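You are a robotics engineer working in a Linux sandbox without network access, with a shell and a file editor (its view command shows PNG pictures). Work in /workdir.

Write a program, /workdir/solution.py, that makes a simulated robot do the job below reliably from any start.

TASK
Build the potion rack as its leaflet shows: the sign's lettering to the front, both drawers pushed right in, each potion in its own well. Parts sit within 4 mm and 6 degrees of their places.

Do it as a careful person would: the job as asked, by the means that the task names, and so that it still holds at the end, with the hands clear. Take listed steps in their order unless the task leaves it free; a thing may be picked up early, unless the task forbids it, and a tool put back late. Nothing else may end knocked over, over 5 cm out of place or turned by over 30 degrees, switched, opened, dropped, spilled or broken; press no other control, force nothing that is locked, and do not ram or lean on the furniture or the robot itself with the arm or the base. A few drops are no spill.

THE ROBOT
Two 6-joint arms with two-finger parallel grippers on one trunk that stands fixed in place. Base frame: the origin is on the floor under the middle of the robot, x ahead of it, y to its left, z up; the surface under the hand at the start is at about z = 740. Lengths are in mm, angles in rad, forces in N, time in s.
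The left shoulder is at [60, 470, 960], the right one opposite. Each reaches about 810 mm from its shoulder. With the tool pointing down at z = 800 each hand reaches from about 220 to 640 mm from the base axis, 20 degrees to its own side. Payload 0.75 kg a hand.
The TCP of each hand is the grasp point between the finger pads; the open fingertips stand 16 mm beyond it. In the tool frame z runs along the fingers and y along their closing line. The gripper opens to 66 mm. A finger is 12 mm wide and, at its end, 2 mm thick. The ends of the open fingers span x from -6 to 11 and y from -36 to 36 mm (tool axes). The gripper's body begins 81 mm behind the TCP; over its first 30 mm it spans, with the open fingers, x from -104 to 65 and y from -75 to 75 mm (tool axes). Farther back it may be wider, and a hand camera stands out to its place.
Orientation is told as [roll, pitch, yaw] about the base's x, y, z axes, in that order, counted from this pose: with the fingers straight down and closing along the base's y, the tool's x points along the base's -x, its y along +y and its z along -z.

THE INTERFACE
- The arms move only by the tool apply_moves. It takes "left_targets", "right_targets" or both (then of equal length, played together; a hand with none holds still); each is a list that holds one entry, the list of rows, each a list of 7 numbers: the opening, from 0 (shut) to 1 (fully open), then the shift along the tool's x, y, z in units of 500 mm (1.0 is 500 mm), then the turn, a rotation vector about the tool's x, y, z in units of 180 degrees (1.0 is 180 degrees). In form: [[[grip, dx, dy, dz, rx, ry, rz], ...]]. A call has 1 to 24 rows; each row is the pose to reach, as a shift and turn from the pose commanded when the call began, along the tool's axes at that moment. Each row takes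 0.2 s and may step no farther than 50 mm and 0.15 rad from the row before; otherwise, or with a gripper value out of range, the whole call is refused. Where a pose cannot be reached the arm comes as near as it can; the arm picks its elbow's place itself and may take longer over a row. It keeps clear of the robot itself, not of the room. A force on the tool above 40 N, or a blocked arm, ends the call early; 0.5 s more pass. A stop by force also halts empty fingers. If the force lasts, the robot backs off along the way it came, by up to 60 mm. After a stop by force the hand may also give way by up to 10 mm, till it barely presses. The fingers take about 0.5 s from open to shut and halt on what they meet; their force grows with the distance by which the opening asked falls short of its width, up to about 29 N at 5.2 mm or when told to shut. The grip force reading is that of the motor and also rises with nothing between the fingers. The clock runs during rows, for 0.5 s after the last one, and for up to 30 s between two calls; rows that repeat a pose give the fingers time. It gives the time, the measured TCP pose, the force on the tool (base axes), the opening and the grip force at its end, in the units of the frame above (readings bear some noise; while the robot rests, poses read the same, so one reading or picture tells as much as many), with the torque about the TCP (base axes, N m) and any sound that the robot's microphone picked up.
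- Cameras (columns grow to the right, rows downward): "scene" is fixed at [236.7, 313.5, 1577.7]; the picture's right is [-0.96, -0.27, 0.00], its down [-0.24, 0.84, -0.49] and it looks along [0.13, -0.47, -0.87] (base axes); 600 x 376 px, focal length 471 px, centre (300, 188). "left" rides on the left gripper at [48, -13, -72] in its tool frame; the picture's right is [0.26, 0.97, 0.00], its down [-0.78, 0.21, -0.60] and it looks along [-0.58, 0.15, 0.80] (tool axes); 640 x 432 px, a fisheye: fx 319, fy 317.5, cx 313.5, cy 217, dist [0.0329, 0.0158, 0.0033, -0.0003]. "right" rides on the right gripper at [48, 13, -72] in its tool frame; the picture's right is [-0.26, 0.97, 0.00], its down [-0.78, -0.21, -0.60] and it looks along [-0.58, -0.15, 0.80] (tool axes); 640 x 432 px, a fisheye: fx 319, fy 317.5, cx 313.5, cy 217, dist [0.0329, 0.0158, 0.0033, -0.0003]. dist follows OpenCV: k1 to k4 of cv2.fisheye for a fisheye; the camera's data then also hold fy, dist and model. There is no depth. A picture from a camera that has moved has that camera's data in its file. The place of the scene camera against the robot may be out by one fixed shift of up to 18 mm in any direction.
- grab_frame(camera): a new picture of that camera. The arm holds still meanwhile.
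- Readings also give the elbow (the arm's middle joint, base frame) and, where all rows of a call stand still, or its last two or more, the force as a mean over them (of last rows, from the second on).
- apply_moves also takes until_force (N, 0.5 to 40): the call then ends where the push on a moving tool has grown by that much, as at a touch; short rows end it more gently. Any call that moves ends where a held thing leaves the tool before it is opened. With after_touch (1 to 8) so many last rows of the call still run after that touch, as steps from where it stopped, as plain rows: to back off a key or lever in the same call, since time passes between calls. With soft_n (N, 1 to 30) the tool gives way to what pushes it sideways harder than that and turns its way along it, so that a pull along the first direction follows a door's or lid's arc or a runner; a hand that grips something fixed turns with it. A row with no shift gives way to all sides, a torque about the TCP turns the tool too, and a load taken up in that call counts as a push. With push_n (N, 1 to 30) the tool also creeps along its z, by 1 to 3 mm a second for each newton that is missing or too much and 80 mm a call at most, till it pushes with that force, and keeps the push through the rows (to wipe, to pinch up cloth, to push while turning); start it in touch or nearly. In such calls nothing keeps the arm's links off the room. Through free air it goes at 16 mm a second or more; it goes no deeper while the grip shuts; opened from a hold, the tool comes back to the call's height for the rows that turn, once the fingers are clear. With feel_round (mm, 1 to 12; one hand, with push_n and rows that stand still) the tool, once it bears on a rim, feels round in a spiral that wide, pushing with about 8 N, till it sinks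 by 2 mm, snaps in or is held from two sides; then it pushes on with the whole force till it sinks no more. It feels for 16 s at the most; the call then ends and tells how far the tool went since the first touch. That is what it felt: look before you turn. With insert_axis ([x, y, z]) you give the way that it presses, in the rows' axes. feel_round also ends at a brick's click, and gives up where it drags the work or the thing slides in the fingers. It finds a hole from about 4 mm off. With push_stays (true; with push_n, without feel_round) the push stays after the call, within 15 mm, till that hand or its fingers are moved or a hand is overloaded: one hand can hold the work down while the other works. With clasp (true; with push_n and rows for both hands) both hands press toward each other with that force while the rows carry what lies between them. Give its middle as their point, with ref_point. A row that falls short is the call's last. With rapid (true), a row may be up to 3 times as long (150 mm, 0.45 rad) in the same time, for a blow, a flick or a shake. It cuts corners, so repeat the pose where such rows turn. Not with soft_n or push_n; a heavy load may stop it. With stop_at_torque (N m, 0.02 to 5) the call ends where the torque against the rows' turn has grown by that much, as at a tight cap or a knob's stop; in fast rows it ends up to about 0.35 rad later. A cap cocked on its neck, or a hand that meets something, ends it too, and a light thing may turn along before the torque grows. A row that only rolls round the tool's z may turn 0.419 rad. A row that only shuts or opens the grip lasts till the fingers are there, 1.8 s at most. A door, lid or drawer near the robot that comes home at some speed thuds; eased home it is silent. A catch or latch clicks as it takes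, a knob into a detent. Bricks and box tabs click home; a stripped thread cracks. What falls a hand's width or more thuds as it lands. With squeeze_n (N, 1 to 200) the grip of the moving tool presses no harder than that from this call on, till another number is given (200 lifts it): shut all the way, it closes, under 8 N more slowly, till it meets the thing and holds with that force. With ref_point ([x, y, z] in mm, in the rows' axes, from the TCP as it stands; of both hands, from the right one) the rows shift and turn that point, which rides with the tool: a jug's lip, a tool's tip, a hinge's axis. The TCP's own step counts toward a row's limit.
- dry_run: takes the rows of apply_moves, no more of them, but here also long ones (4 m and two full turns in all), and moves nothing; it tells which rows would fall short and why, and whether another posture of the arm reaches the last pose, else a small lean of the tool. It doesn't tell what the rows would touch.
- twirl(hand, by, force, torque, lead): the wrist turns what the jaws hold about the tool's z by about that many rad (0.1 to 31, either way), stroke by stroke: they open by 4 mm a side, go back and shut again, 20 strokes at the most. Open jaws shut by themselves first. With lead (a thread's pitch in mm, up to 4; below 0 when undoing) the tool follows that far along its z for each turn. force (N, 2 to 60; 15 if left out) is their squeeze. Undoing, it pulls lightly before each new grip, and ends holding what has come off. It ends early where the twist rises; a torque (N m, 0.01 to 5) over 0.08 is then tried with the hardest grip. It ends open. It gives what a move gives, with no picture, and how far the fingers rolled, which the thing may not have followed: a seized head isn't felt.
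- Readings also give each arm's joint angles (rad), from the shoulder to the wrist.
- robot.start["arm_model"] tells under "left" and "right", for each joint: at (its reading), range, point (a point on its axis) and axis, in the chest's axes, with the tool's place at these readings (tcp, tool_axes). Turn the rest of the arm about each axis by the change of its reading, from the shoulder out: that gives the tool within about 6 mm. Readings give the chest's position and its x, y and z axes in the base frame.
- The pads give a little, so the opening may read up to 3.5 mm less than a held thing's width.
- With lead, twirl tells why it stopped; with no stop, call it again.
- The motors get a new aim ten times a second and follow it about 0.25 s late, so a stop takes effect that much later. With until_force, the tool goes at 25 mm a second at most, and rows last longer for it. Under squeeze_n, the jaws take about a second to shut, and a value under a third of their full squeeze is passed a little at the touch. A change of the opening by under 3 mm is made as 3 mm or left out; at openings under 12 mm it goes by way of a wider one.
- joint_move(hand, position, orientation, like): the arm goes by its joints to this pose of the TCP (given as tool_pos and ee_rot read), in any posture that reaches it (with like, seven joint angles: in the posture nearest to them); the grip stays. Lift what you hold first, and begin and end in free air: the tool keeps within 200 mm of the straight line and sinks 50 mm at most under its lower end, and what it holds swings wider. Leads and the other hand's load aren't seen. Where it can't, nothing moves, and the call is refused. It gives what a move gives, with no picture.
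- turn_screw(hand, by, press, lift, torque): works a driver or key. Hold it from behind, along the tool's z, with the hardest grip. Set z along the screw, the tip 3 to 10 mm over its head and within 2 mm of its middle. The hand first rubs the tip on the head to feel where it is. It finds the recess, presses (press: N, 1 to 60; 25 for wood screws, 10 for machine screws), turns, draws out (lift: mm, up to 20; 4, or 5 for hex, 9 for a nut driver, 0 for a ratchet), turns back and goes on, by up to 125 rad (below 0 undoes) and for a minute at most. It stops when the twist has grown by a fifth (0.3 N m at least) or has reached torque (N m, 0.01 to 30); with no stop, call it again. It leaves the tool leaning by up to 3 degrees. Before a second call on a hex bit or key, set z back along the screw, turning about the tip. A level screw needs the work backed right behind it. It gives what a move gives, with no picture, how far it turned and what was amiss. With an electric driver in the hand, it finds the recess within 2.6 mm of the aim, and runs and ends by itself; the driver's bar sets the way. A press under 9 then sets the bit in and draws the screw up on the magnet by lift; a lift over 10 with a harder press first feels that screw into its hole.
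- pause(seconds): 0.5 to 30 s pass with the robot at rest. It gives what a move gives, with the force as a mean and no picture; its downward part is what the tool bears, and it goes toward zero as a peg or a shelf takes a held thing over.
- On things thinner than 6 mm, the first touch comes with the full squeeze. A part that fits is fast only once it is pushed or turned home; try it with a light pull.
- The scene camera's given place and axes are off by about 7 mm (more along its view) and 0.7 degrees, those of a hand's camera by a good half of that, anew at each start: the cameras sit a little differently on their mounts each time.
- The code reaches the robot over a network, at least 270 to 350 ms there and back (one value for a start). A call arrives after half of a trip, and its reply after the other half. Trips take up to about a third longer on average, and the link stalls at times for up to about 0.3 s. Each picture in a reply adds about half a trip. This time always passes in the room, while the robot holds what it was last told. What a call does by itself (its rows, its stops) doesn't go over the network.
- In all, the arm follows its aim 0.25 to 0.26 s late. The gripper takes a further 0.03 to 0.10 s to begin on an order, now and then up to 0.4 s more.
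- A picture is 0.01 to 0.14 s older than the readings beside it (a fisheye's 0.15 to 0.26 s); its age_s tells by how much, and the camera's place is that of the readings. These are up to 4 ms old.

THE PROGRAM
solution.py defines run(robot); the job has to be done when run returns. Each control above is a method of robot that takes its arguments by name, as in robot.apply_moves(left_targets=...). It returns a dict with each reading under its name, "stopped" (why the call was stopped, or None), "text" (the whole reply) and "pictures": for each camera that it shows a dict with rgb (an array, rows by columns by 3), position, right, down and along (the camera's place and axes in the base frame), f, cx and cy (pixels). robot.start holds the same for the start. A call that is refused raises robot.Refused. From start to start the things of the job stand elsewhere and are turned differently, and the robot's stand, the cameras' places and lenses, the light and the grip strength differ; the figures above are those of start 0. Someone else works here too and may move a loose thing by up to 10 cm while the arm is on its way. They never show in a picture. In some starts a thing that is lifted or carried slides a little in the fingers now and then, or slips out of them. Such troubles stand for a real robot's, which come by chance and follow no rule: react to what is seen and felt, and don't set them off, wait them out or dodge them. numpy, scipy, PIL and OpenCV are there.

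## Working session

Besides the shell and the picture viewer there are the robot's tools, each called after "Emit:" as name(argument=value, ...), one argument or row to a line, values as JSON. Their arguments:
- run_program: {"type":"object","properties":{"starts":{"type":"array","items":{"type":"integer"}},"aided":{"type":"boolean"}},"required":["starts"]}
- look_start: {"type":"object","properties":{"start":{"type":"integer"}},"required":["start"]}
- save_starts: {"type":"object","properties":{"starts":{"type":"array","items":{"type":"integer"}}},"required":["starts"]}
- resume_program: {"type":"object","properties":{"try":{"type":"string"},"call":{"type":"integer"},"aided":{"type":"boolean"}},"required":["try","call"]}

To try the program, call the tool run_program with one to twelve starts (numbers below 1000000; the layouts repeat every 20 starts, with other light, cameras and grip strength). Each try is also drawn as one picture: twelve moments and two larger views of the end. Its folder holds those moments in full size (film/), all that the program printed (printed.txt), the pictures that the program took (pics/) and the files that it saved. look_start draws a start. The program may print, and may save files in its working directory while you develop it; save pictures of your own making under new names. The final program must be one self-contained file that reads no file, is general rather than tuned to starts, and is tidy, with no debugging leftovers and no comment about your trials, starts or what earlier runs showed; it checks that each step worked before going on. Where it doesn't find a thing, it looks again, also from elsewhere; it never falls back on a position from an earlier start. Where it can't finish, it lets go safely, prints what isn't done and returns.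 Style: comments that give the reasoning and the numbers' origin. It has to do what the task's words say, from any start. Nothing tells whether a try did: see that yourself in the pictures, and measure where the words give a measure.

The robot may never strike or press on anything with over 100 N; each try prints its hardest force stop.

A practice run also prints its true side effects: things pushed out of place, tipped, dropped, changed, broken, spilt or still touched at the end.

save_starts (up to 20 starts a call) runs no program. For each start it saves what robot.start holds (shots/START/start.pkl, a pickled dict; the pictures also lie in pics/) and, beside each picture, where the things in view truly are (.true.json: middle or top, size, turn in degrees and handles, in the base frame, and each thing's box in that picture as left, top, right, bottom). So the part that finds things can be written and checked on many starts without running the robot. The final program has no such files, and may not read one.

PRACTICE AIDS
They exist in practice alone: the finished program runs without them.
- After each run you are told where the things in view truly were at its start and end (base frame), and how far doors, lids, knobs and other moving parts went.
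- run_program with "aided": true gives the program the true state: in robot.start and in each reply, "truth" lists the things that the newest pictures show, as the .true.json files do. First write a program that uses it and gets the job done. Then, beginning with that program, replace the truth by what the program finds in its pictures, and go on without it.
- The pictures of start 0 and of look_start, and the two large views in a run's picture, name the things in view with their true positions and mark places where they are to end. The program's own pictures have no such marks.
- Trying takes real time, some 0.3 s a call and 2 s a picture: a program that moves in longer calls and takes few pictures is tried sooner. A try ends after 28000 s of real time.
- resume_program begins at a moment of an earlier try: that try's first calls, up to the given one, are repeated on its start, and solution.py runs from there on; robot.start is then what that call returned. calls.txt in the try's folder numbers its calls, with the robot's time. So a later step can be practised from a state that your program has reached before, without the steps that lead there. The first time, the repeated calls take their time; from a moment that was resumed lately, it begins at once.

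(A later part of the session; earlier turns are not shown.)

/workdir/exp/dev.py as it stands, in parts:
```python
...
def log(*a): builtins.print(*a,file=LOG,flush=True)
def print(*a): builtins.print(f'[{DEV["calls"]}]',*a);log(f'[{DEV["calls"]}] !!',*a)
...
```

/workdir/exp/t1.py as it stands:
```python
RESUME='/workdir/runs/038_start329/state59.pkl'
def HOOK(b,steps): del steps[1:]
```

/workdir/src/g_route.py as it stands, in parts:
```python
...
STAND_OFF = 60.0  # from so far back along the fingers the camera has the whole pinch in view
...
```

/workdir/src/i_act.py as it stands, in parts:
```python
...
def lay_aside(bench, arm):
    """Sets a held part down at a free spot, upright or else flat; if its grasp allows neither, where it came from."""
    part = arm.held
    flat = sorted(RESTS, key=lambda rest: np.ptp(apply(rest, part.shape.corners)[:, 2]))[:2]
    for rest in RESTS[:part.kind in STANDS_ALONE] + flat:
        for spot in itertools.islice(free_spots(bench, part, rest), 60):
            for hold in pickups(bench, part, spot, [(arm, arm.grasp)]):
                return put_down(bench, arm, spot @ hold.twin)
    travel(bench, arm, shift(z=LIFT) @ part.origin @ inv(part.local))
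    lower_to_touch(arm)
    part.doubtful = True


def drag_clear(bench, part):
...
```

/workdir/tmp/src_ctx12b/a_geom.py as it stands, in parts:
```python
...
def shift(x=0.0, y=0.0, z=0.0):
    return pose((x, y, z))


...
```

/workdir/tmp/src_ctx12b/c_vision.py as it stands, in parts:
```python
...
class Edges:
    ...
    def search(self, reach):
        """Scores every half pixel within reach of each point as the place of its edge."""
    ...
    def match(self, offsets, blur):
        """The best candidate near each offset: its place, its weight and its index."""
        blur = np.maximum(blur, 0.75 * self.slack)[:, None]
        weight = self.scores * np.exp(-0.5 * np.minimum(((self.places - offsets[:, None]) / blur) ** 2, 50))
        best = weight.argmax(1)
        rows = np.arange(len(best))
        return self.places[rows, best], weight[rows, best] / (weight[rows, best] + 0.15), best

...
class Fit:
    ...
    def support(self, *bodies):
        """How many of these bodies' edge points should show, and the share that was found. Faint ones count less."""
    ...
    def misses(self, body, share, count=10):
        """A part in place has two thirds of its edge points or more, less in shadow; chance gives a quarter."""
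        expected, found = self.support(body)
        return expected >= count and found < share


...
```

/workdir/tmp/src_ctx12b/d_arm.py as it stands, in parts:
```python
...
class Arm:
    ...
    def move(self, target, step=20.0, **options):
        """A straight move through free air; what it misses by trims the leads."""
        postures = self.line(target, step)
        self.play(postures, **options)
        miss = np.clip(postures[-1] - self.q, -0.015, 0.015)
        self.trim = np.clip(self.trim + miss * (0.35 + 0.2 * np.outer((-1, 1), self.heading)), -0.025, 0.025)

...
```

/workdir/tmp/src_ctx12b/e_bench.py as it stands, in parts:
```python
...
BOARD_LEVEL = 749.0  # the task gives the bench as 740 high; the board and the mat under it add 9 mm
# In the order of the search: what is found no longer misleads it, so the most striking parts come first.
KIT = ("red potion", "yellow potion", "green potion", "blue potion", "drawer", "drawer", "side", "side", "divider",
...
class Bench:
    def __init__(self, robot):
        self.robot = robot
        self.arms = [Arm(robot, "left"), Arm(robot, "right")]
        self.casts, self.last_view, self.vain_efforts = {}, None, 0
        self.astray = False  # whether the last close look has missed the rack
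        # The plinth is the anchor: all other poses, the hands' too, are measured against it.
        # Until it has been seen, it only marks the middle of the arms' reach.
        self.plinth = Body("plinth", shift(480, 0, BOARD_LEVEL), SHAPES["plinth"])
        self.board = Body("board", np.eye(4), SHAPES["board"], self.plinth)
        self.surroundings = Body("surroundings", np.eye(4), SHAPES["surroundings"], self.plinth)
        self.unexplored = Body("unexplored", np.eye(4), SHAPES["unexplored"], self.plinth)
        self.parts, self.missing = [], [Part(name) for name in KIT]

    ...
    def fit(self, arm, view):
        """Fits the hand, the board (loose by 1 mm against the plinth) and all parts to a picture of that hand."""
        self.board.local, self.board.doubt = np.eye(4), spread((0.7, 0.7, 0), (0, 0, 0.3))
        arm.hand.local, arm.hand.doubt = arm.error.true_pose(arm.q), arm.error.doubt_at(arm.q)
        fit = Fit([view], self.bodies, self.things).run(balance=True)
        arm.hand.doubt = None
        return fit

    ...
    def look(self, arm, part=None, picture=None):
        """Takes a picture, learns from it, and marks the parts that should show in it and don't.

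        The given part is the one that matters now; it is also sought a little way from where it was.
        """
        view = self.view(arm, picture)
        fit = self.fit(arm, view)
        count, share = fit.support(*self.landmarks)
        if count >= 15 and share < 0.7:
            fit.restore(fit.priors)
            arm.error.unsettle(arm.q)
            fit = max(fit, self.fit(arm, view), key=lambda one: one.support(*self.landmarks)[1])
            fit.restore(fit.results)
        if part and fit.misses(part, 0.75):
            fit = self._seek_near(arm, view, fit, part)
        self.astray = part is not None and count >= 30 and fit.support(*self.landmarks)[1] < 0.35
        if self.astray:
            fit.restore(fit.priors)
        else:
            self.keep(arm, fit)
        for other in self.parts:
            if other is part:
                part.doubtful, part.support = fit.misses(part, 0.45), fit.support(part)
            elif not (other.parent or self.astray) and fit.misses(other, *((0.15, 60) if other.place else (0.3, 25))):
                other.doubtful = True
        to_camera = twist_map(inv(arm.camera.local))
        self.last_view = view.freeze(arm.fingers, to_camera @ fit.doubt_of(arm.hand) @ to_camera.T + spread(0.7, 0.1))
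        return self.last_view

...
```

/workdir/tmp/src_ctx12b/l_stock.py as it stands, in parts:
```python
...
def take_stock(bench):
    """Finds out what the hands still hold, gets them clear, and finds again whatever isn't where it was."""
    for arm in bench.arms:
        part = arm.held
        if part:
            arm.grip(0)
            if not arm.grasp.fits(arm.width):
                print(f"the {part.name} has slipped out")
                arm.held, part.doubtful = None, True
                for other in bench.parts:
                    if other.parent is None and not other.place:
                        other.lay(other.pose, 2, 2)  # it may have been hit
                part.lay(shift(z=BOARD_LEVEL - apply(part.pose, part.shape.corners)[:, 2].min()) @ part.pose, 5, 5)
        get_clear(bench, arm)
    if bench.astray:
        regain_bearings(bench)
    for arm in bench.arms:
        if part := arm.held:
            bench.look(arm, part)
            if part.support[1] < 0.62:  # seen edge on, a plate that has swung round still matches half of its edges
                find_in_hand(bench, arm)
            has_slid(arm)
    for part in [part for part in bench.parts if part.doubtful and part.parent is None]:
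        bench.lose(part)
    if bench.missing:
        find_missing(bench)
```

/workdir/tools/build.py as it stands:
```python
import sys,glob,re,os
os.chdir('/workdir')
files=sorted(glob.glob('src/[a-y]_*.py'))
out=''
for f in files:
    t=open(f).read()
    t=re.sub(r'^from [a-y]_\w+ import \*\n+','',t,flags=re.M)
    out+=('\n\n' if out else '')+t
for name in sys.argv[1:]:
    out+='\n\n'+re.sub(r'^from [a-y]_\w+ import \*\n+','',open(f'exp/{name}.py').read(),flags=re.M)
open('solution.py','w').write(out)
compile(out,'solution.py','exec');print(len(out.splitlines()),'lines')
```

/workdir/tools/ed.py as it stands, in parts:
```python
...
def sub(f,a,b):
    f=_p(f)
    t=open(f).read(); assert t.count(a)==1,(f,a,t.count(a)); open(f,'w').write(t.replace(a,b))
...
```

Emit:
resume_program(
  try="038_start329",
  call=59,
  aided=true,
)

```text
start 329: the program ran to its end; ended at 549 s after 144 calls; force stops 0; side effects: none; picture: runs/039_start329/film.png
truly, at the start (base frame, mm): stepped side middle [568.0, 326.0, 831.0], turned 0.0 degrees; bottle tread middle [422.0, 339.0, 756.0], turned 101.0 degrees; herb drawer middle [468.0, -84.0, 766.0], turned 97.0 degrees; stepped side middle [508.0, 314.0, 831.0], turned -180.0 degrees; bottle tread middle [324.0, 251.0, 756.0], turned 79.0 degrees; herb drawer middle [472.0, -198.0, 766.0], turned -105.0 degrees; drawer divider middle [538.0, 218.0, 773.0], turned -90.0 degrees; potions sign middle [571.0, -152.0, 769.0], turned -90.0 degrees; red potion middle [378.0, -177.0, 774.0], turned -90.0 degrees; yellow potion middle [392.0, -80.0, 774.0], turned -134.0 degrees; blue potion middle [353.0, -233.0, 774.0], turned -90.0 degrees; green potion middle [353.0, -121.0, 774.0],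 turned -90.0 degrees; potion rack plinth middle [478.0, 70.0, 764.0], turned -90.0 degrees; potion rack board middle [453.0, 70.0, 750.0], turned -90.0 degrees; potion rack leaflet middle [728.0, 136.0, 873.0], turned -87.0 degrees
truly, at the end (base frame, mm): stepped side middle [461.0, 128.0, 837.0], turned -88.0 degrees; bottle tread middle [391.0, 328.0, 756.0], turned 103.0 degrees; herb drawer middle [456.0, -92.0, 766.0], turned 100.0 degrees; stepped side middle [468.0, -3.0, 837.0], turned -87.0 degrees; bottle tread middle [297.0, 236.0, 756.0], turned 82.0 degrees; herb drawer middle [465.0, -206.0, 766.0], turned -102.0 degrees; drawer divider middle [512.0, 212.0, 773.0], turned -87.0 degrees; potions sign middle [562.0, -155.0, 769.0], turned -87.0 degrees; red potion middle [370.0, -189.0, 774.0], turned -87.0 degrees; yellow potion middle [380.0, -92.0, 774.0], turned -131.0 degrees; blue potion middle [348.0, -247.0, 774.0], turned -87.0 degrees; green potion middle [343.0, -135.0, 774.0], turned -87.0 degrees; tea towel middle [598.0, -403.0, 760.0], its own corners [[591.0, -535.0, 741.0], [657.0, -421.0, 742.0], [541.0, -298.0, 741.0], [571.0, -487.0, 759.0]], 23% lying open
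[60] the side has slipped out
[139] the left arm has stopped in row 11 (left hand): the arm was blocked; the commanded pose is now the measured one
[203] real 281 s
```

```bash
cd /workdir && grep -v "lean\|sweep" runs/039_start329/log.txt | cut -c1-165 | head -70
```

```text
== checkpoint 59
[60] !! the side has slipped out
[60] find_missing ['side']
   look63 l marks=135,0.87 hand[-1.  -0.5  0.2  0.1 -0.1 -0.1]
   look65 l marks=80,0.79 hand[-0.3 -0.7 -0.7  0.1 -0.   0.1]
   seek side (True, 170) True [ 85.9 280.2  16.7  74.3  77.6  67.9] err[ 1.9 -0.2 -1.2] 7s
   look67 l marks=40,0.53 hand[-0.5 -0.1 -0.9  0.2  0.2  0. ]
   look70 l marks=49,0.64 hand[-0.8 -0.   0.3  0.1  0.1  0. ]
   seek side (True, 35) True [ 84.8 279.9  20.   73.9  77.5  67.6] err[ 0.9 -0.8  2.4] 18s
[70] awkward_pickup side
[70] drag_clear side
   look72 l marks=103,0.96 hand[-0.4  0.5 -0.9  0.   0.1  0.1] side=135,0.96 at[ 84.7 280.3  19.4  74.   77.6  67.8] err[ 0.7 -0.1  1.7]
== checkpoint 80
[80] find_missing ['side']
   look82 l marks=301,0.96 hand[-24.7  12.3  -2.2  -0.   -0.6   2.3]
   look84 l marks=85,0.78 hand[-21.   -7.2   2.3   1.1  -0.8   2.1]
   seek side (True, 170) True [ 38.7 261.1  16.6  68.9  69.4  69.6] err[-2.2  1.5  0.9] 7s
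   look86 l marks=46,0.59 hand[-5.5 -8.6  2.1  0.8 -0.4  0.3]
   look88 l marks=281,0.82 hand[-22.1  18.9 -10.1   0.1   0.4   1.7] red potion:35,0.40
   seek side (True, 35) True [ 38.2 262.4  17.1  68.5  69.5  69.5] err[-2.7  2.9  1.6] 18s
[88] awkward_pickup side
[88] pick_up side L 1.3 p[ 44  5 123] z[ 2 -0 -10] cam[10 -0 2] str547
   look91 l marks=31,0.93 hand[24.9 -4.6  3.7 -0.1  1.5  1.7] side=89,0.96 at[ 37.4 261.6  17.   68.3  69.3  69.7] err[-3.5  2.1  2. ]
   look94 l marks=32,0.94 hand[ 2.   0.3  0.3 -0.1 -0.1  0.1] side=87,0.99 at[ 37.2 261.7  16.6  68.3  69.1  69.7] err[-3.7  2.1  1.8]
   look101 l marks=3,1.00 hand[ 0.4 -0.   0.2  0.1 -0.  -0.1] side=82,0.92 w=23.3 slid[1.5 4.5] at[ 35.6 268.5  50.3  73.7  66.1  71.2] err[-3.5  3.  -0.4]
== checkpoint 101
   look104 l marks=54,0.96 hand[ 3.1 -1.4  1.8  0.1  0.2  0.3] side=81,0.95 w=23.3 slid[1.6 5.1] at[-15.2 271.   97.5  73.7  66.8  70.9] err[-4.4  1.1 -0.8]
[104] hand_over side [413.6 -39.  837.2] R 0.0 p[20 0 44] z[-5 7 -5] cam[-8 -2 6] str512
   look107 l marks=0,0.00 hand[-1.1  2.2 -3.4 -0.3 -1.  -0.3] side=79,0.91 w=22.9 slid[0.4 1.6] at[ -73.2 -103.2   82.7   24.9  -57.4  -42.1] err[-13.3  -8.8   1.4] 
   look109 r marks=145,0.98 hand[-12.4  12.4  -4.   -1.9  -1.5   1.2] side=65,0.86 at[ -61.8 -101.2   87.7   23.8  -58.7  -42.2] err[-1.6 -4.3  6.6] DOUBT:drawer
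   look113 r marks=117,0.98 hand[-0.6  1.7  0.7 -0.   0.1  0.1] side=73,0.94 at[-60.8 -99.5  83.5  23.2 -59.  -42.8] err[-0.8 -1.4  3.3] DOUBT:drawer
   look121 r marks=47,0.96 hand[-0.9 -0.   0.3  0.   0.1  0.1] side=29,0.93 w=7.0 slid[1.2 1.6] at[-59.5 -99.8  82.1  23.  -60.4 -42.4] err[-0.2 -2.   3.4] DOUBT:dra
== checkpoint 123
   look125 r marks=47,0.96 hand[-0.2  0.6 -0.1 -0.2  0.  -0.1] side=29,0.97 w=7.0 slid[1.  1.3] at[-60.2 -98.9  79.6  22.9 -59.8 -42.3] err[ 0.4 -1.4  2.6] DOUBT:dra
[125] find_missing ['drawer']
   look129 l marks=410,0.97 hand[-17.6  -3.6  -3.4   0.4   0.8   2. ]
   look131 l marks=432,0.98 hand[-7.2 16.2  1.8  0.8 -0.5  1.8]
   seek drawer (True, 170) True [  -9.4 -154.7   -0.4    0.1   -0.  -173. ] err[ 1.7  0.1 -0.4] 8s
   look133 l marks=262,0.98 hand[-7.1  0.5  1.4  0.8  0.3  0.9]
   seek drawer (True, 35) True [  -9.4 -154.5   -0.5    0.1   -0.2 -173. ] err[ 1.7  0.3 -0.5] 13s
[133] hand_over side [405.  -29.7 874. ] L 0.0 p[-22  0 38] z[-2 -9 -4] cam[ 4 -5 7] str485
   look138 r marks=196,0.98 hand[ 2.9  5.9  2.9 -0.2 -0.   0.3] side=28,0.52 w=7.0 slid[1.4 5.5] at[ -60.8 -106.4  130.5  -58.8  -13.8  -70.6] err[10.8 -1.4 17.1]
   STOPPED 139 stopped in row 11 (left hand): the arm was blocked; the commanded pose is now the measured one
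[139] !! the left arm has stopped in row 11 (left hand): the arm was blocked; the commanded pose is now the measured one
== checkpoint 139
   look142 r marks=177,0.98 hand[ 0.3  0.7 -0.2  0.   0.1 -0. ] side=24,0.47 w=7.0 slid[1.5 8.6] at[-73.2 -99.2 124.7 -60.7 -16.6 -67.6] err[11.   0.5 19. ]
[142] find_in_hand side
   look144 r marks=156,0.96 hand[ 0.9  4.3 -0.7 -1.3 -0.2 -0.1]
   look147 l marks=74,0.85 hand[-0.9  4.6 -2.7 -0.  -0.7  1.5]
   refit side 2 views 203,0.99 moved[ 29.7  -0.7  -4.4   0.9 -37.3   0.1] err[-1.1 -0.5 -0.9] 5s
[149] hand_over side [445.2 -28.1 913.8] L 0.0 p[-22  0 38] z[ -2 -10 -1] cam[ 9 -2 5] str477
   look152 r marks=231,0.97 hand[-4.   5.6  3.3 -2.2 -0.5 -0.6] side=42,0.98 w=7.0 slid[4.7 3.8] at[ -36.5  -93.   176.9   73.3 -116.4  -97.7] err[0.6 0.4 0.9]
   look154 l marks=136,0.95 hand[ 11.3  -9.7 -10.7  -0.7  -1.3   0.8] side=72,0.94 at[ -34.9  -92.2  176.    73.4 -115.9  -96.7] err[1.3 1.2 0.6]
   look158 l marks=91,0.95 hand[-0.1  0.4 -0.8 -0.1 -0.1  0. ] side=45,1.00 at[ -33.7  -91.2  176.5   73.3 -116.1  -96. ] err[2.3 1.9 1.6]
   look165 l marks=83,0.97 hand[-0.2  1.3  1.4 -0.1 -0.1 -0.1] side=35,0.94 w=7.0 slid[0.5 1.1] at[ -33.9  -92.8  176.5   72.4 -115.9  -95.1] err[2.6 1.6 1.5]
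== checkpoint 167
   look169 l marks=82,0.97 hand[-0.1 -0.9 -1.1  0.1 -0.1 -0. ] side=59,0.86 w=6.7 slid[2.2 0.9] at[ -35.3  -94.2  175.4   72.9 -116.1  -95.1] err[0.5 1.2 1.2]
[169] seat left side L 1.1 p[-22  0 38] z[ 9 -0 -5] cam[-5 0 -9] str410 pivot[-36.   0.   0.] entry[ 4.   1.8 14.   3.  -7.8  0. ]
   look173 l marks=125,0.98 hand[-4.4  2.8 13.1  1.2  0.   0.3] side=60,0.80 w=6.7 slid[2.7 0.5] at[23.9 68.9 43.6  2.6 -8.1 -1.3] err[-3.1 -0.1  0.7] divider:52,0.3
   look175 l marks=169,0.98 hand[-0.5  0.6  2.1  0.8 -0.2  0.3] side=60,0.80 w=6.7 slid[2.9 0.5] at[12.7 68.3 30.3  2.8 -8.3 -0.8] err[-0.6  0.4  0.3]
   look181 l marks=151,0.99 hand[-0.2 -0.3  0.3  0.1  0.1  0.1] side=42,0.86 w=6.7 slid[3.  0.3] at[ 7.5 65.8 17.5  3.1 -7.2 -0.2] err[-0.   0.2 -0.3]
   look190 l marks=146,1.00 hand[-2.3 -0.4  0.2 -0.2  0.   0.2] side=38,0.84 w=6.7 slid[3.  1.2] at[ 5.6 66.   7.2  0.5 -0.7 -0. ] err[-0.9 -0.5  0.2]
    seating left side -> True [-0.2 -0.3  0.5  0.4 -0.8  0.1]
   look194 l marks=224,0.98 hand[-0.6  1.1  0.8  0.2 -0.   0.1] side=75,0.97 at[ 6.  65.9  5.9  0.2  0.1 -0.1] err[ 0.8 -0.1 -0.1]
== checkpoint 194
   look196 l marks=399,0.88 hand[-7.8 13.8  3.6  0.5 -0.7  1.5] divider:21,0.28
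   refit side 2 views 234,0.97 moved[-0.7 -0.1 -0.2 -0.1 -0.1  0.4] err[ 0.4 -0.1 -0.3] 1s
   sits left side True [-0.1 -0.2 -0.3  0.1 -0.  -0.1]
[196] settle_in left side [-0.1 -0.2 -0.3  0.1 -0.  -0.1]
== checkpoint 196
```

```bash
cd /workdir && ./py - <<'E'
import re,glob,collections
import numpy as np
rows=collections.defaultdict(list)
for f in sorted(glob.glob('runs/03[3478]_*/log.txt')):
    ctx=None;n=0
    for l in open(f):
        m=re.match(r'\[\d+\] (\w+)',l)
        if m: ctx=m.group(1);n=0
        if l.startswith('== check'): ctx='stock';n=0
        m=re.search(r'look(\d+) \w .*?\] ([a-z ]+)=(\d+),([\d.]+) w=.*?err\[(.*?)\]',l)
        if m:
            n+=1;e=np.linalg.norm(np.array(m.group(5).split(),float))
            rows[ctx+(str(min(n,2)) if ctx in('hand_over','seat') else ''),m.group(2).split()[-1]].append((float(m.group(4)),int(m.group(3)),round(e,1),f[5:17]+':'+m.group(1)))
for k,v in sorted(rows.items()):
    low=[x for x in v if x[0]<0.66]
    print(k,len(v),'p5 %.2f'%np.percentile([x[0] for x in v],5),len(low),sorted(low)[:3])
E
```

```text
('hand_over1', 'divider') 11 p5 0.90 0 []
('hand_over1', 'drawer') 2 p5 0.05 1 [(0.0, 76, np.float64(18.8), '038_start326:337')]
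('hand_over1', 'side') 36 p5 0.86 0 []
('hand_over1', 'sign') 8 p5 0.84 0 []
('hand_over2', 'divider') 11 p5 0.88 0 []
('hand_over2', 'drawer') 1 p5 0.88 0 []
('hand_over2', 'side') 35 p5 0.76 0 []
('hand_over2', 'sign') 8 p5 0.89 0 []
('pick_up', 'divider') 34 p5 0.83 0 []
('pick_up', 'drawer') 58 p5 0.85 0 []
('pick_up', 'potion') 116 p5 0.82 1 [(0.27, 26, np.float64(3.1), '037_start308:558')]
('pick_up', 'side') 71 p5 0.80 1 [(0.6, 10, np.float64(1.0), '033_start302:82')]
('pick_up', 'sign') 28 p5 0.68 0 []
('pick_up', 'tread') 67 p5 0.72 1 [(0.65, 93, np.float64(2.3), '037_start313:165')]
('put_down', 'drawer') 3 p5 0.91 0 []
('put_down', 'tread') 11 p5 0.96 0 []
('seat1', 'divider') 30 p5 0.83 0 []
('seat1', 'drawer') 58 p5 0.85 1 [(0.08, 110, np.float64(38.5), '038_start326:308')]
('seat1', 'potion') 119 p5 0.70 0 []
('seat1', 'side') 65 p5 0.87 0 []
('seat1', 'sign') 30 p5 0.74 0 []
('seat1', 'tread') 56 p5 0.88 0 []
('seat2', 'divider') 99 p5 0.75 0 []
('seat2', 'drawer') 162 p5 0.82 0 []
('seat2', 'potion') 355 p5 0.63 30 [(0.49, 38, np.float64(3.0), '037_start308:567'), (0.51, 28, np.float64(1.2), '038_start320:504'), (0.53, 28, np.float64(1.4), '038_start320:507')]
('seat2', 'side') 191 p5 0.80 0 []
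('seat2', 'sign') 90 p5 0.73 0 []
('seat2', 'tread') 172 p5 0.83 0 []
('stock', 'divider') 14 p5 0.61 1 [(0.16, 19, np.float64(40.0), '034_start6/l:243')]
('stock', 'drawer') 7 p5 0.06 2 [(0.04, 75, np.float64(19.6), '038_start326:341'), (0.11, 122, np.float64(38.8), '038_start326:311')]
('stock', 'potion') 4 p5 0.78 0 []
('stock', 'side') 41 p5 0.75 1 [(0.32, 46, np.float64(32.1), '034_start9/l:122')]
('stock', 'sign') 10 p5 0.79 0 []
('stock', 'tread') 2 p5 0.97 0 []
```

```bash
cd /workdir && grep -n "def misses" -A6 src/c_vision.py; ./py - <<'E'
from ed import *
sub('src/e_bench.py','''                part.doubtful, part.support = fit.misses(part, 0.45), fit.support(part)
''','''                may_swing = part is arm.held and part.kind != "potion"
                part.doubtful, part.support = fit.misses(part, UNSWUNG if may_swing else 0.45), fit.support(part)
''')
sub('src/e_bench.py','''# In the order of the search:''','''UNSWUNG = 0.62  # seen edge on, a plate that has swung round in the fingers still matches half of its edge points
# In the order of the search:''')
sub('src/l_stock.py','''            if part.support[1] < 0.62:  # seen edge on, a plate that has swung round still matches half of its edges
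''','''            if part.support[1] < UNSWUNG:
''')
sub('src/i_act.py','''    part.doubtful = True
    arm.move(shift(z=STAND_OFF) @ arm.hand.pose, 10)
''','''    part.doubtful = bench.astray = True  # if the part has snagged, the board has come along
    arm.move(shift(z=STAND_OFF) @ arm.hand.pose, 10)
''')
sub('src/e_bench.py','''self.astray = False  # whether the last close look has missed the rack''','''self.astray = False  # whether the hands' bearings on the rack are in doubt''')
E
./py tools/build.py dev t1; grep -n "def refit" -A22 src/c_vision.py
```

```text
365:    def misses(self, body, share, count=10):
366-        """A part in place has two thirds of its edge points or more, less in shadow; chance gives a quarter."""
367-        expected, found = self.support(body)
368-        return expected >= count and found < share
369-
370-
371-def merit(count, share):
2937 lines
376:def refit(part, views, bodies, doubt, strays, count):
377-    """Fits one part from its pose and from count more, drawn round it with the covariance strays.
378-
379-    Leaves it at the best of them, with a slight preference for the first, and gives that fit's support.
380-    """
381-    start, tries = part.local, []
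382-    for stray in np.zeros(6), *RANDOM.multivariate_normal(np.zeros(6), strays, count):
383-        # In many small steps, a wide turn keeps to its axis.
384-        part.local, part.doubt = start @ np.linalg.matrix_power(from_twist(stray / 64), 64), doubt
385-        fit = Fit(views, bodies, [part]).run()
386-        tries.append((merit(*fit.support(part)) + 3 * (not tries), fit.support(part), part.local))
387-        fit.restore(fit.priors)
388-    _, support, part.local = best_rated(tries)
389-    return support
```

Emit:
resume_program(
  try="038_start329",
  call=59,
  aided=true,
)

```text
start 329: the program ran to its end; ended at 212 s after 40 calls; force stops 0; side effects: none; picture: runs/040_start329/film.png
truly, at the start (base frame, mm): stepped side middle [568.0, 326.0, 831.0], turned 0.0 degrees; bottle tread middle [422.0, 339.0, 756.0], turned 101.0 degrees; herb drawer middle [468.0, -84.0, 766.0], turned 97.0 degrees; stepped side middle [508.0, 314.0, 831.0], turned -180.0 degrees; bottle tread middle [324.0, 251.0, 756.0], turned 79.0 degrees; herb drawer middle [472.0, -198.0, 766.0], turned -105.0 degrees; drawer divider middle [538.0, 218.0, 773.0], turned -90.0 degrees; potions sign middle [571.0, -152.0, 769.0], turned -90.0 degrees; red potion middle [378.0, -177.0, 774.0], turned -90.0 degrees; yellow potion middle [392.0, -80.0, 774.0], turned -134.0 degrees; blue potion middle [353.0, -233.0, 774.0], turned -90.0 degrees; green potion middle [353.0, -121.0, 774.0], turned -90.0 degrees; potion rack plinth middle [478.0, 70.0, 764.0], turned -90.0 degrees; potion rack board middle [453.0, 70.0, 750.0], turned -90.0 degrees; potion rack leaflet middle [728.0, 136.0, 873.0], turned -87.0 degrees
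truly, at the end (base frame, mm): stepped side middle [483.0, 137.0, 837.0], turned -90.0 degrees; bottle tread middle [421.0, 339.0, 756.0], turned 101.0 degrees; herb drawer middle [468.0, -84.0, 766.0], turned 97.0 degrees; stepped side middle [484.0, 4.0, 837.0], turned -90.0 degrees; bottle tread middle [323.0, 251.0, 756.0], turned 79.0 degrees; herb drawer middle [471.0, -198.0, 766.0], turned -105.0 degrees; drawer divider middle [537.0, 219.0, 773.0], turned -90.0 degrees; potions sign middle [571.0, -151.0, 769.0], turned -90.0 degrees; red potion middle [378.0, -177.0, 774.0], turned -90.0 degrees; yellow potion middle [392.0, -80.0, 774.0], turned -134.0 degrees; blue potion middle [353.0, -233.0, 774.0], turned -90.0 degrees; green potion middle [353.0, -121.0, 774.0], turned -90.0 degrees; tea towel middle [598.0, -403.0, 760.0], its own corners [[591.0, -535.0, 741.0], [657.0, -421.0, 742.0], [541.0, -298.0, 741.0], [571.0, -487.0, 759.0]], 23% lying open
[99] real 41 s
```

```bash
cd /workdir && grep -v "lean\|sweep" runs/040_start329/log.txt | cut -c1-165 | head -20; sed -n '57,66p' runs/040_start329/calls.txt; sed -n '57,62p' runs/039_start329/calls.txt; sed -n '120,150p' exp/dev.py
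```

```text
== checkpoint 59
   look61 l marks=132,0.97 hand[ 0.3  0.6  0.3  0.2 -0.1  0.1] side=57,0.86 w=7.0 slid[1.1 0.5] at[ 7.1 67.4 41.7  3.6 -7.3  0. ] err[-0.3  0.2 -0.1]
[61] seat left side L 0.8 p[-22  0 38] z[ 3 -0 -10] cam[10 -0 3] str488 pivot[-36.   0.   0.] entry[ 4.   1.8 14.   3.  -7.8  0. ]
   look65 l marks=129,0.97 hand[ 0.1  0.1 -0.1 -0.  -0.1  0.1] side=58,0.84 w=6.7 slid[1.1 0.3] at[ 9.6 69.5 42.9  3.4 -7.6  0.2] err[-0.3 -0.4  0. ]
   look67 l marks=115,0.96 hand[-0.1 -0.2 -0.   0.1 -0.  -0. ] side=59,0.88 w=6.7 slid[1.1 0.3] at[ 8.7 68.5 30.3  3.1 -7.5 -0.1] err[-0.1  0.  -0.5]
   look78 l marks=102,0.96 hand[-0.3  0.2 -0.  -0.  -0.1  0.1] side=43,0.84 w=6.7 slid[1.2 0.5] at[ 6.5 66.2 13.   4.1 -7.   0. ] err[-0.4 -0.6 -0.8]
   look86 l marks=115,0.92 hand[0.8 0.6 0.1 0.1 0.1 0.1] side=43,0.83 w=7.0 slid[1.2 0.6] at[ 5.2 66.3  5.9 -0.3 -0.   0.1] err[ 0.2 -0.3 -0.1]
    seating left side -> True [-0.3  0.2 -0.2 -0.1 -0.2  0.2]
   look90 l marks=204,0.95 hand[ 0.  -0.4 -0.   0.1 -0.  -0.1] side=76,0.93 at[ 5.9 66.3  6.3  0.  -0.1  0.1] err[-0.2  0.3  0.3]
== checkpoint 90
   look92 l marks=449,0.99 hand[-0.1  0.1  0.5  0.  -0.1  0.1]
   refit side 2 views 234,0.95 moved[-0.2  0.1 -0.1  0.1  0.1  0. ] err[ 0.   0.2 -0.4] 1s
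   sits left side True [-0.4  0.3 -0.4  0.1  0.3  0.1]
[92] settle_in left side [-0.4  0.3 -0.4  0.1  0.3  0.1]
== checkpoint 92
[92] inspect 
   look95 r marks=535,0.96 hand[-0.6 -2.3 -0.7 -0.4  0.3  0.3]
   look97 r marks=457,0.98 hand[-0.7 -1.7  0.2  0.1  0.  -0.1]
   refit side 2 views 242,0.96 moved[-0.1  0.1  0.2  0.1 -0.1  0. ] err[-0.3  0.6  0.1] 1s
   sits left side True [-0.4  0.5  0.1 -0.1  0.1  0.2]
57 131.3 s apply_moves
58 131.6 s grab_frame
59 137.6 s apply_moves
60 139.0 s apply_moves
61 139.3 s grab_frame
62 141.9 s joint_move
63 144.2 s apply_moves
64 145.4 s apply_moves
65 145.7 s grab_frame
66 147.5 s apply_moves
57 131.3 s apply_moves
58 131.6 s grab_frame
59 134.7 s apply_moves
60 136.1 s apply_moves
61 137.2 s joint_move
62 142.7 s apply_moves
def checkpoint(b):
    with open(f'state{DEV["calls"]}.pkl','wb') as f: Pk(f).dump((b,DEV['calls'],DEV['P']))
def restore(robot,path):
    class Up(pickle.Unpickler):
        def persistent_load(s,p): return robot if p[0]=='robot' else {**SHAPES,**FINGER_SHAPES}[p[1]]
    b,DEV['calls'],DEV['P']=Up(open(path,'rb')).load()
    b.astray=getattr(b,'astray',False);b.vain_efforts=0
    steps=leaflet_steps(b.plinth);places={p.title:p for s in steps for p in s}
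    for p in b.parts:
        if p.place: p.place=places[p.place.title];p.place.part=p
    return b,steps
_stock=take_stock
def take_stock(b):
    if DEV.get('ck')!=DEV['calls']: checkpoint(b);DEV['ck']=DEV['calls'];log('== checkpoint',DEV['calls'])
    return _stock(b)
RESUME=None
_run=run
def run(robot):
    global Bench,leaflet_steps,find_rack,find_missing
    t0=time.time();robot=Spy(robot)
    try:
        if RESUME:
            b,steps=restore(robot,RESUME);fm=find_missing
            find_rack=lambda b:'skip';find_missing=lambda b,v=():None if v=='skip' else fm(b,v)
            HOOK(b,steps) if 'HOOK' in globals() else None
            try: build(b,steps)
            except (Stuck,Mishap) as e: print('giving up',e)
            withdraw(b)
        else: _run(robot)
    except Exception as e: print('CAP' if str(e)=='CAP' else traceback.format_exc()[-900:])
    print('real %.0f s'%(time.time()-t0))
```

```bash
cd /workdir && sed -i 's/state59/state80/' exp/t1.py && ./py tools/build.py dev t1
```

```text
2937 lines
```

Emit:
resume_program(
  try="038_start329",
  call=80,
  aided=true,
)

```text
start 329: the program ran to its end; ended at 447 s after 103 calls; force stops 0; side effects: none; picture: runs/041_start329/film.png
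truly, at the start (base frame, mm): stepped side middle [568.0, 326.0, 831.0], turned 0.0 degrees; bottle tread middle [422.0, 339.0, 756.0], turned 101.0 degrees; herb drawer middle [468.0, -84.0, 766.0], turned 97.0 degrees; stepped side middle [508.0, 314.0, 831.0], turned -180.0 degrees; bottle tread middle [324.0, 251.0, 756.0], turned 79.0 degrees; herb drawer middle [472.0, -198.0, 766.0], turned -105.0 degrees; drawer divider middle [538.0, 218.0, 773.0], turned -90.0 degrees; potions sign middle [571.0, -152.0, 769.0], turned -90.0 degrees; red potion middle [378.0, -177.0, 774.0], turned -90.0 degrees; yellow potion middle [392.0, -80.0, 774.0], turned -134.0 degrees; blue potion middle [353.0, -233.0, 774.0], turned -90.0 degrees; green potion middle [353.0, -121.0, 774.0], turned -90.0 degrees; potion rack plinth middle [478.0, 70.0, 764.0], turned -90.0 degrees; potion rack board middle [453.0, 70.0, 750.0], turned -90.0 degrees; potion rack leaflet middle [728.0, 136.0, 873.0], turned -87.0 degrees
truly, at the end (base frame, mm): stepped side middle [483.0, 136.0, 837.0], turned -90.0 degrees; bottle tread middle [420.0, 339.0, 756.0], turned 101.0 degrees; herb drawer middle [468.0, -84.0, 766.0], turned 97.0 degrees; stepped side middle [484.0, 4.0, 837.0], turned -90.0 degrees; bottle tread middle [323.0, 251.0, 756.0], turned 80.0 degrees; herb drawer middle [471.0, -198.0, 766.0], turned -105.0 degrees; drawer divider middle [537.0, 219.0, 773.0], turned -90.0 degrees; potions sign middle [571.0, -151.0, 769.0], turned -90.0 degrees; red potion middle [378.0, -177.0, 774.0], turned -90.0 degrees; yellow potion middle [391.0, -80.0, 774.0], turned -134.0 degrees; blue potion middle [353.0, -233.0, 774.0], turned -90.0 degrees; green potion middle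 [353.0, -121.0, 774.0], turned -90.0 degrees; tea towel middle [598.0, -403.0, 760.0], its own corners [[591.0, -535.0, 741.0], [657.0, -421.0, 742.0], [541.0, -298.0, 741.0], [571.0, -487.0, 759.0]], 23% lying open
[139] the side has slid in the fingers
[183] real 130 s
```

```bash
cd /workdir && grep -v "lean\|sweep" runs/041_start329/log.txt | cut -c1-150 | head -48
```

```text
== checkpoint 80
[80] find_missing ['side']
   look82 l marks=186,1.00 hand[-0.5 -0.5  0.2  0.1 -0.2  0. ]
   look84 l marks=71,0.90 hand[-0.8 -0.  -0.3  0.  -0.1 -0. ]
   seek side (True, 170) True [ 77.3 221.   16.6 -78.9 -50.3  49.7] err[ 1.3 -0.6  0.1] 7s
   look86 l marks=67,0.79 hand[-0.5 -0.4 -0.6  0.  -0.1  0.1]
   look88 l marks=184,0.96 hand[-0.8  0.8  0.4  0.1 -0.  -0. ]
   seek side (True, 35) True [ 77.5 221.1  15.8 -78.7 -49.8  50.1] err[ 1.6 -0.4 -0. ] 18s
[88] pick_up side L 5.6 p[ 44 -3 135] z[-5 2 -9] cam[-8 4 5] str523
   look90 l marks=37,1.00 hand[-1.2  0.5 -0.5  0.3  0.   0.4] side=66,0.92 at[ 77.4 221.   15.7 -78.8 -49.7  50.1] err[ 1.5 -0.5 -0.2]
   look94 l marks=19,0.95 hand[-0.  -0.3 -0.3 -0.1 -0.1 -0. ] side=64,0.98 at[ 77.3 220.9  15.3 -78.7 -49.7  50.1] err[ 1.5 -0.5 -0.4]
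   look98 l marks=5,0.82 hand[-0.4 -0.2 -0.   0.  -0.1 -0.3] side=47,0.95 w=22.9 slid[1.4 0.9] at[ 76.  223.2  49.5 -78.7 -50.   50.1] err[ 1.  -0.5 -
[98] hand_over side [444.3 -76.6 920.3] R 5.6 p[ 0 0 56] z[-4 6 -7] cam[-9 -4 2] str506
   look100 l marks=18,0.94 hand[-1.   0.9 -0.1 -0.  -0.1 -0. ] side=50,0.95 w=22.9 slid[1.4 1. ] at[ -43.2 -142.   168.  -108.   -46.1   94.9] err[-1.
   look103 r marks=266,0.97 hand[-2.4  0.2 -4.4 -0.2  0.2  0.2] side=60,0.99 at[ -44.1 -142.1  162.9 -107.3  -45.1   95.6] err[-1.6  0.4  0.3]
   look107 r marks=189,0.98 hand[ 0.1 -0.4  0.  -0.1 -0.1  0.1] side=68,0.96 at[ -44.1 -142.6  162.7 -107.1  -45.1   95.9] err[-0.6  0.7  1.4]
   look113 r marks=35,1.00 hand[-0.3  0.5  0.3 -0.  -0.   0. ] side=30,0.93 w=7.0 slid[1.8 0.8] at[ -44.1 -142.6  163.2 -107.4  -44.9   95.1] err[-0.5
== checkpoint 114
   look116 r marks=51,0.98 hand[ 0.1 -0.2 -0.3  0.  -0.   0. ] side=31,0.93 w=7.0 slid[1.8 0.8] at[ -43.9 -142.5  162.5 -107.2  -44.8   95. ] err[-0.3
[116] hand_over side [410.4 -67.5 883.3] L 0.0 p[22 0 81] z[-3 -8 -5] cam[ 4 -6 7] str507
   look118 r marks=169,0.94 hand[-0.9  1.5 -1.7  0.1  0.1  0.3] side=43,0.97 w=7.0 slid[1.6 0.4] at[ -73.9 -138.2  130.7  -31.9   74.7   94.3] err[-0.
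   look120 l marks=127,0.96 hand[-0.1 -1.5 -0.7 -0.  -0.1 -0.2] side=104,0.89 at[ -72.6 -137.7  131.6  -33.    75.1   94.3] err[0.1 0.6 1. ]
   look124 l marks=96,0.90 hand[ 0.1  0.2 -0.1 -0.1 -0.  -0. ] side=101,0.87 at[ -73.  -138.   130.8  -33.    75.    94.3] err[-0.3 -0.8  0.4]
   look131 l marks=81,0.93 hand[-1.2  0.3  0.8 -0.  -0.2 -0.1] side=65,0.92 w=6.7 slid[2.  0.2] at[ -74.2 -137.1  129.   -32.6   75.    94.7] err[-0.4
== checkpoint 133
   look135 l marks=77,0.94 hand[ 1.1 -0.3 -0.5  0.1  0.1  0.1] side=65,0.92 w=6.7 slid[2.1 0.2] at[ -76.  -136.7  125.3  -32.    75.1   95. ] err[ 0.1
[135] seat left side L 2.5 p[22 0 81] z[ 3 -0 -10] cam[-10  0 -3] str533 pivot[34.  0.  0.] entry[-4.   1.8 14.   3.   7.8  0. ]
   look139 l marks=168,0.92 hand[-1.4 -0.7 -0.  -0.  -0.2  0.1] side=70,0.92 w=6.7 slid[2.7 5. ] at[11.3 67.3 39.   3.3  2.5 -0.4] err[-0.2 -0.4  0.7]
[139] !! the side has slid in the fingers
== checkpoint 139
   look142 l marks=197,0.93 hand[-0.1  0.3 -0.2  0.   0.1  0. ] side=74,0.88 w=6.7 slid[0.1 0.3] at[10.4 69.  70.1  3.7  2.6 -0.6] err[ 0.1 -0.3  0.8]
[142] seat left side L 2.9 p[24 -0 81] z[ 2 -0 -10] cam[-10  0 -2] str548 pivot[34.  0.  0.] entry[-4.   1.8 14.   3.   7.8  0. ]
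   look145 l marks=176,0.95 hand[-0.  -0.2 -0.1  0.   0.   0. ] side=68,0.86 w=6.7 slid[0.1 0.5] at[ 1.3 68.7 42.5  3.2  7.9  0.2] err[ 0.6 -0.8  0.6]
   look147 l marks=153,0.92 hand[-0.  -0.2  0.1  0.   0.  -0. ] side=67,0.86 w=6.7 slid[0.1 0.6] at[ 1.5 68.5 28.3  3.2  7.9  0.1] err[ 0.8 -0.   0.4]
   look158 l marks=109,0.90 hand[ 0.2 -0.1 -0.2  0.  -0.1  0. ] side=57,0.87 w=7.0 slid[0.4 1.1] at[-1.  65.8 15.2  4.8  8.5  0.1] err[0.1 0.  0.1]
   look169 l marks=131,0.95 hand[-0.4 -0.   0.4 -0.1 -0.1  0.1] side=58,0.93 w=7.0 slid[0.2 1.1] at[ 6.9 65.9  6.1  0.1 -0.4 -0. ] err[ 0.4 -0.3  0.1]
    seating left side -> True [ 1.1 -0.3  0.5  0.1 -0.5 -0. ]
   look173 l marks=195,0.98 hand[-0.   0.2 -0.1  0.1  0.   0. ] side=104,0.94 at[ 6.3 65.9  5.4 -0.   0.2 -0.1] err[ 0.5 -0.1 -0.6]
== checkpoint 173
   look176 l marks=413,0.98 hand[ 0.8  0.7  0.3  0.1 -0.1  0.2]
   refit side 2 views 263,0.94 moved[ 0.2  0.   0.1 -0.  -0.2 -0. ] err[ 0.6 -0.1 -0.5] 1s
   sits left side True [ 0.6 -0.2 -0.5 -0.1 -0.  -0.1]
[176] settle_in left side [ 0.6 -0.2 -0.5 -0.1 -0.  -0.1]
== checkpoint 176
[176] inspect 
   look179 r marks=552,0.97 hand[-0.5  0.4 -0.4  0.  -0.1  0.1]
   look181 r marks=457,0.98 hand[ 0.2 -0.2  0.2  0.1 -0.1 -0.2]
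   refit side 2 views 240,0.96 moved[-0.2  0.2 -0.   0.1  0.1  0.1] err[ 0.3  0.1 -0.1] 1s
```

```bash
cd /workdir && cat exp/drop.py exp/drop2.py; sed -n 1,60p exp/dev.py | cut -c1-200
```

```text
DROPS=collections.Counter({'side':2,'divider':1})
NSTEPS=2
_travel=travel
def travel(b,arm,tool):
    part=arm.held
    if 'rng' not in DEV: DEV['rng']=np.random.default_rng(int(abs(sum(b.robot.start['left_tool_pos'])*1000))+SEED)
    if part and DROPS[part.name]>0 and not getattr(part,'dropped',0):
        part.dropped=1;DROPS[part.name]-=1
        arm.resync();path=plan_path(b,arm,arm.error.joints_for(tool))
        if path is not None:
            k=min(int(DEV['rng'].choice([5,5,6,6,7,8,8,10,14,22])),len(path));arm.trim[:]=0
            arm.play(path[:k]);print('DROP',part.name,'row',k,'of',len(path),'at',tw(inv(b.plinth.pose)@part.pose))
            arm.grip(min(arm.grasp.width+14,66));arm.aim_is_exact=arm.aim_is_exact
            raise Mishap('dropped')
    return _travel(b,arm,tool)
SEED=0
_find_rack=find_rack
def build(bench,steps):
    find_missing(bench,find_rack(bench))
    for step in steps[:NSTEPS]:
        turns=0
        while places:=[p for p in step if not p.part]:
            turns+=1
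            try:
                if turns>12*len(step): raise Stuck('too many')
                take_stock(bench);advance(bench,places)
            except Mishap as e:
                print(e)
                if "can't find" in str(e): turns+=5
            except Stuck as e:
                print('SKIP',places[0].title,e);withdraw(bench);bench.missing.clear();break
    inspect(bench,steps)
DROPS=collections.Counter({'tread':2,'sign':1,'drawer':1,'red potion':1,'blue potion':1,'green potion':1,'yellow potion':1})
NSTEPS=9
import pickle, time, traceback, builtins, sys, os
np.set_printoptions(precision=1,suppress=True,linewidth=200)
LOG=open('log.txt','w')
def log(*a): builtins.print(*a,file=LOG,flush=True)
def print(*a): builtins.print(f'[{DEV["calls"]}]',*a);log(f'[{DEV["calls"]}] !!',*a)
def P(x,y,z,r=0,p=0,w=0): return shift(x,y,z)@turn(EZ,w)@turn(EY,p)@turn(EX,r)@pose(axes=FINGERS_DOWN)
def tw(T): t=to_twist(T);return np.r_[t[:3],t[3:]/DEG]
def overlay(view,edges,scale=1.5):
    im=cv2.resize(np.clip(view.rgb[...,::-1],0,255).astype('u1'),None,fx=scale,fy=scale,interpolation=cv2.INTER_CUBIC)
    if edges is not None and len(edges.owner):
        off=edges.offsets();pl,w,_=edges.match(off,0.8)
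        for p,ww in zip(edges.pixels+off[:,None]*edges.across,w):
            cv2.circle(im,tuple(((p+.5)*scale*16-8).astype(int)),16,(255,255,0) if ww>0.45 else (255,0,255),-1,cv2.LINE_AA,4)
    return im[::-1,::-1].copy() if view.bend is not None else im
CAP=1500
DEV=dict(t0=time.time(),n=0,calls=0,truth=None,fit=None,P=None,seen={})
KIND={'stepped side':'side','drawer divider':'divider','bottle tread':'tread','herb drawer':'drawer','potions sign':'sign'}
def truthpose(t): return shift(t['centre'][0],t['centre'][1],t['foot_top_z'][0])@turn(EZ,t['yaw']+90)
def _truth(T):
    DEV['truth']=T
    for t in T:
        if t['name']=='potion rack plinth': DEV['P']=truthpose(t)
class Spy:
    def __init__(s,robot): s.robot=robot;s.start=robot.start;s.Refused=robot.Refused;_truth(robot.start.get('truth') or [])
    def __getattr__(s,name):
        def call(**k):
            try: r=getattr(s.robot,name)(**k)
            except s.Refused as e: print('REFUSED',name,e);raise
            DEV['calls']+=1;DEV['reply']=r
            if DEV['calls']>CAP or time.time()-DEV['t0']>2400: raise RuntimeError('CAP')
            if r.get('truth'): _truth(r['truth'])
            if 'out of reach' in r.get('text',''): log('   SHORT',[l for l in r['text'].split('\n') if 'out of reach' in l])
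            if r.get('stopped'): log('   STOPPED',DEV['calls'],r['stopped'])
            for l in r.get('text','').split('\n'):
                if 'sound' in l.lower() or 'heard' in l.lower(): log('   SOUND',DEV['calls'],l)
            return r
        return call
def after(cls,name,fn):
    old=getattr(cls,name)
    def new(self,*a,**k):
        r=old(self,*a,**k);fn(self,r,*a,**k);return r
    setattr(cls,name,new)
def announce(name,fn):
    old=globals()[name]
    def new(*a,**k):
        log(f'[{DEV["calls"]}] {name}',fn(*a,**k));return old(*a,**k)
    globals()[name]=new
def _note(self,r,reply):
    self.force=np.array(reply[self.name+'_wrist_force'])
    q=np.delete(reply[self.name+'_joint angles'],2)
    if np.abs(q-self.q).max()>0.05: print('POSTURE DIFFERS',q.tolist(),self.q.round(3).tolist())
after(Arm,'note',_note)
_keep=Bench.keep
def keep(self,arm,fit):
    DEV['fit']=fit
    for e in fit.edges: cv2.imwrite(f'fit{DEV["calls"]:04d}.jpg',overlay(e.view,e),[cv2.IMWRITE_JPEG_QUALITY,85])
    DEV['before']=arm.error.true_pose(arm.q);DEV['raw']={p:p.pose for p in self.parts};_keep(self,arm,fit)
Bench.keep=keep
def terr(b,part):
    T=[t for t in DEV['truth'] or [] if KIND.get(t['name'],t['name'])==part.name]
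```

```bash
cd /workdir; cp -r src tmp/src_ctx12c; ./py tools/build.py dev drop
```

```text
2967 lines
```

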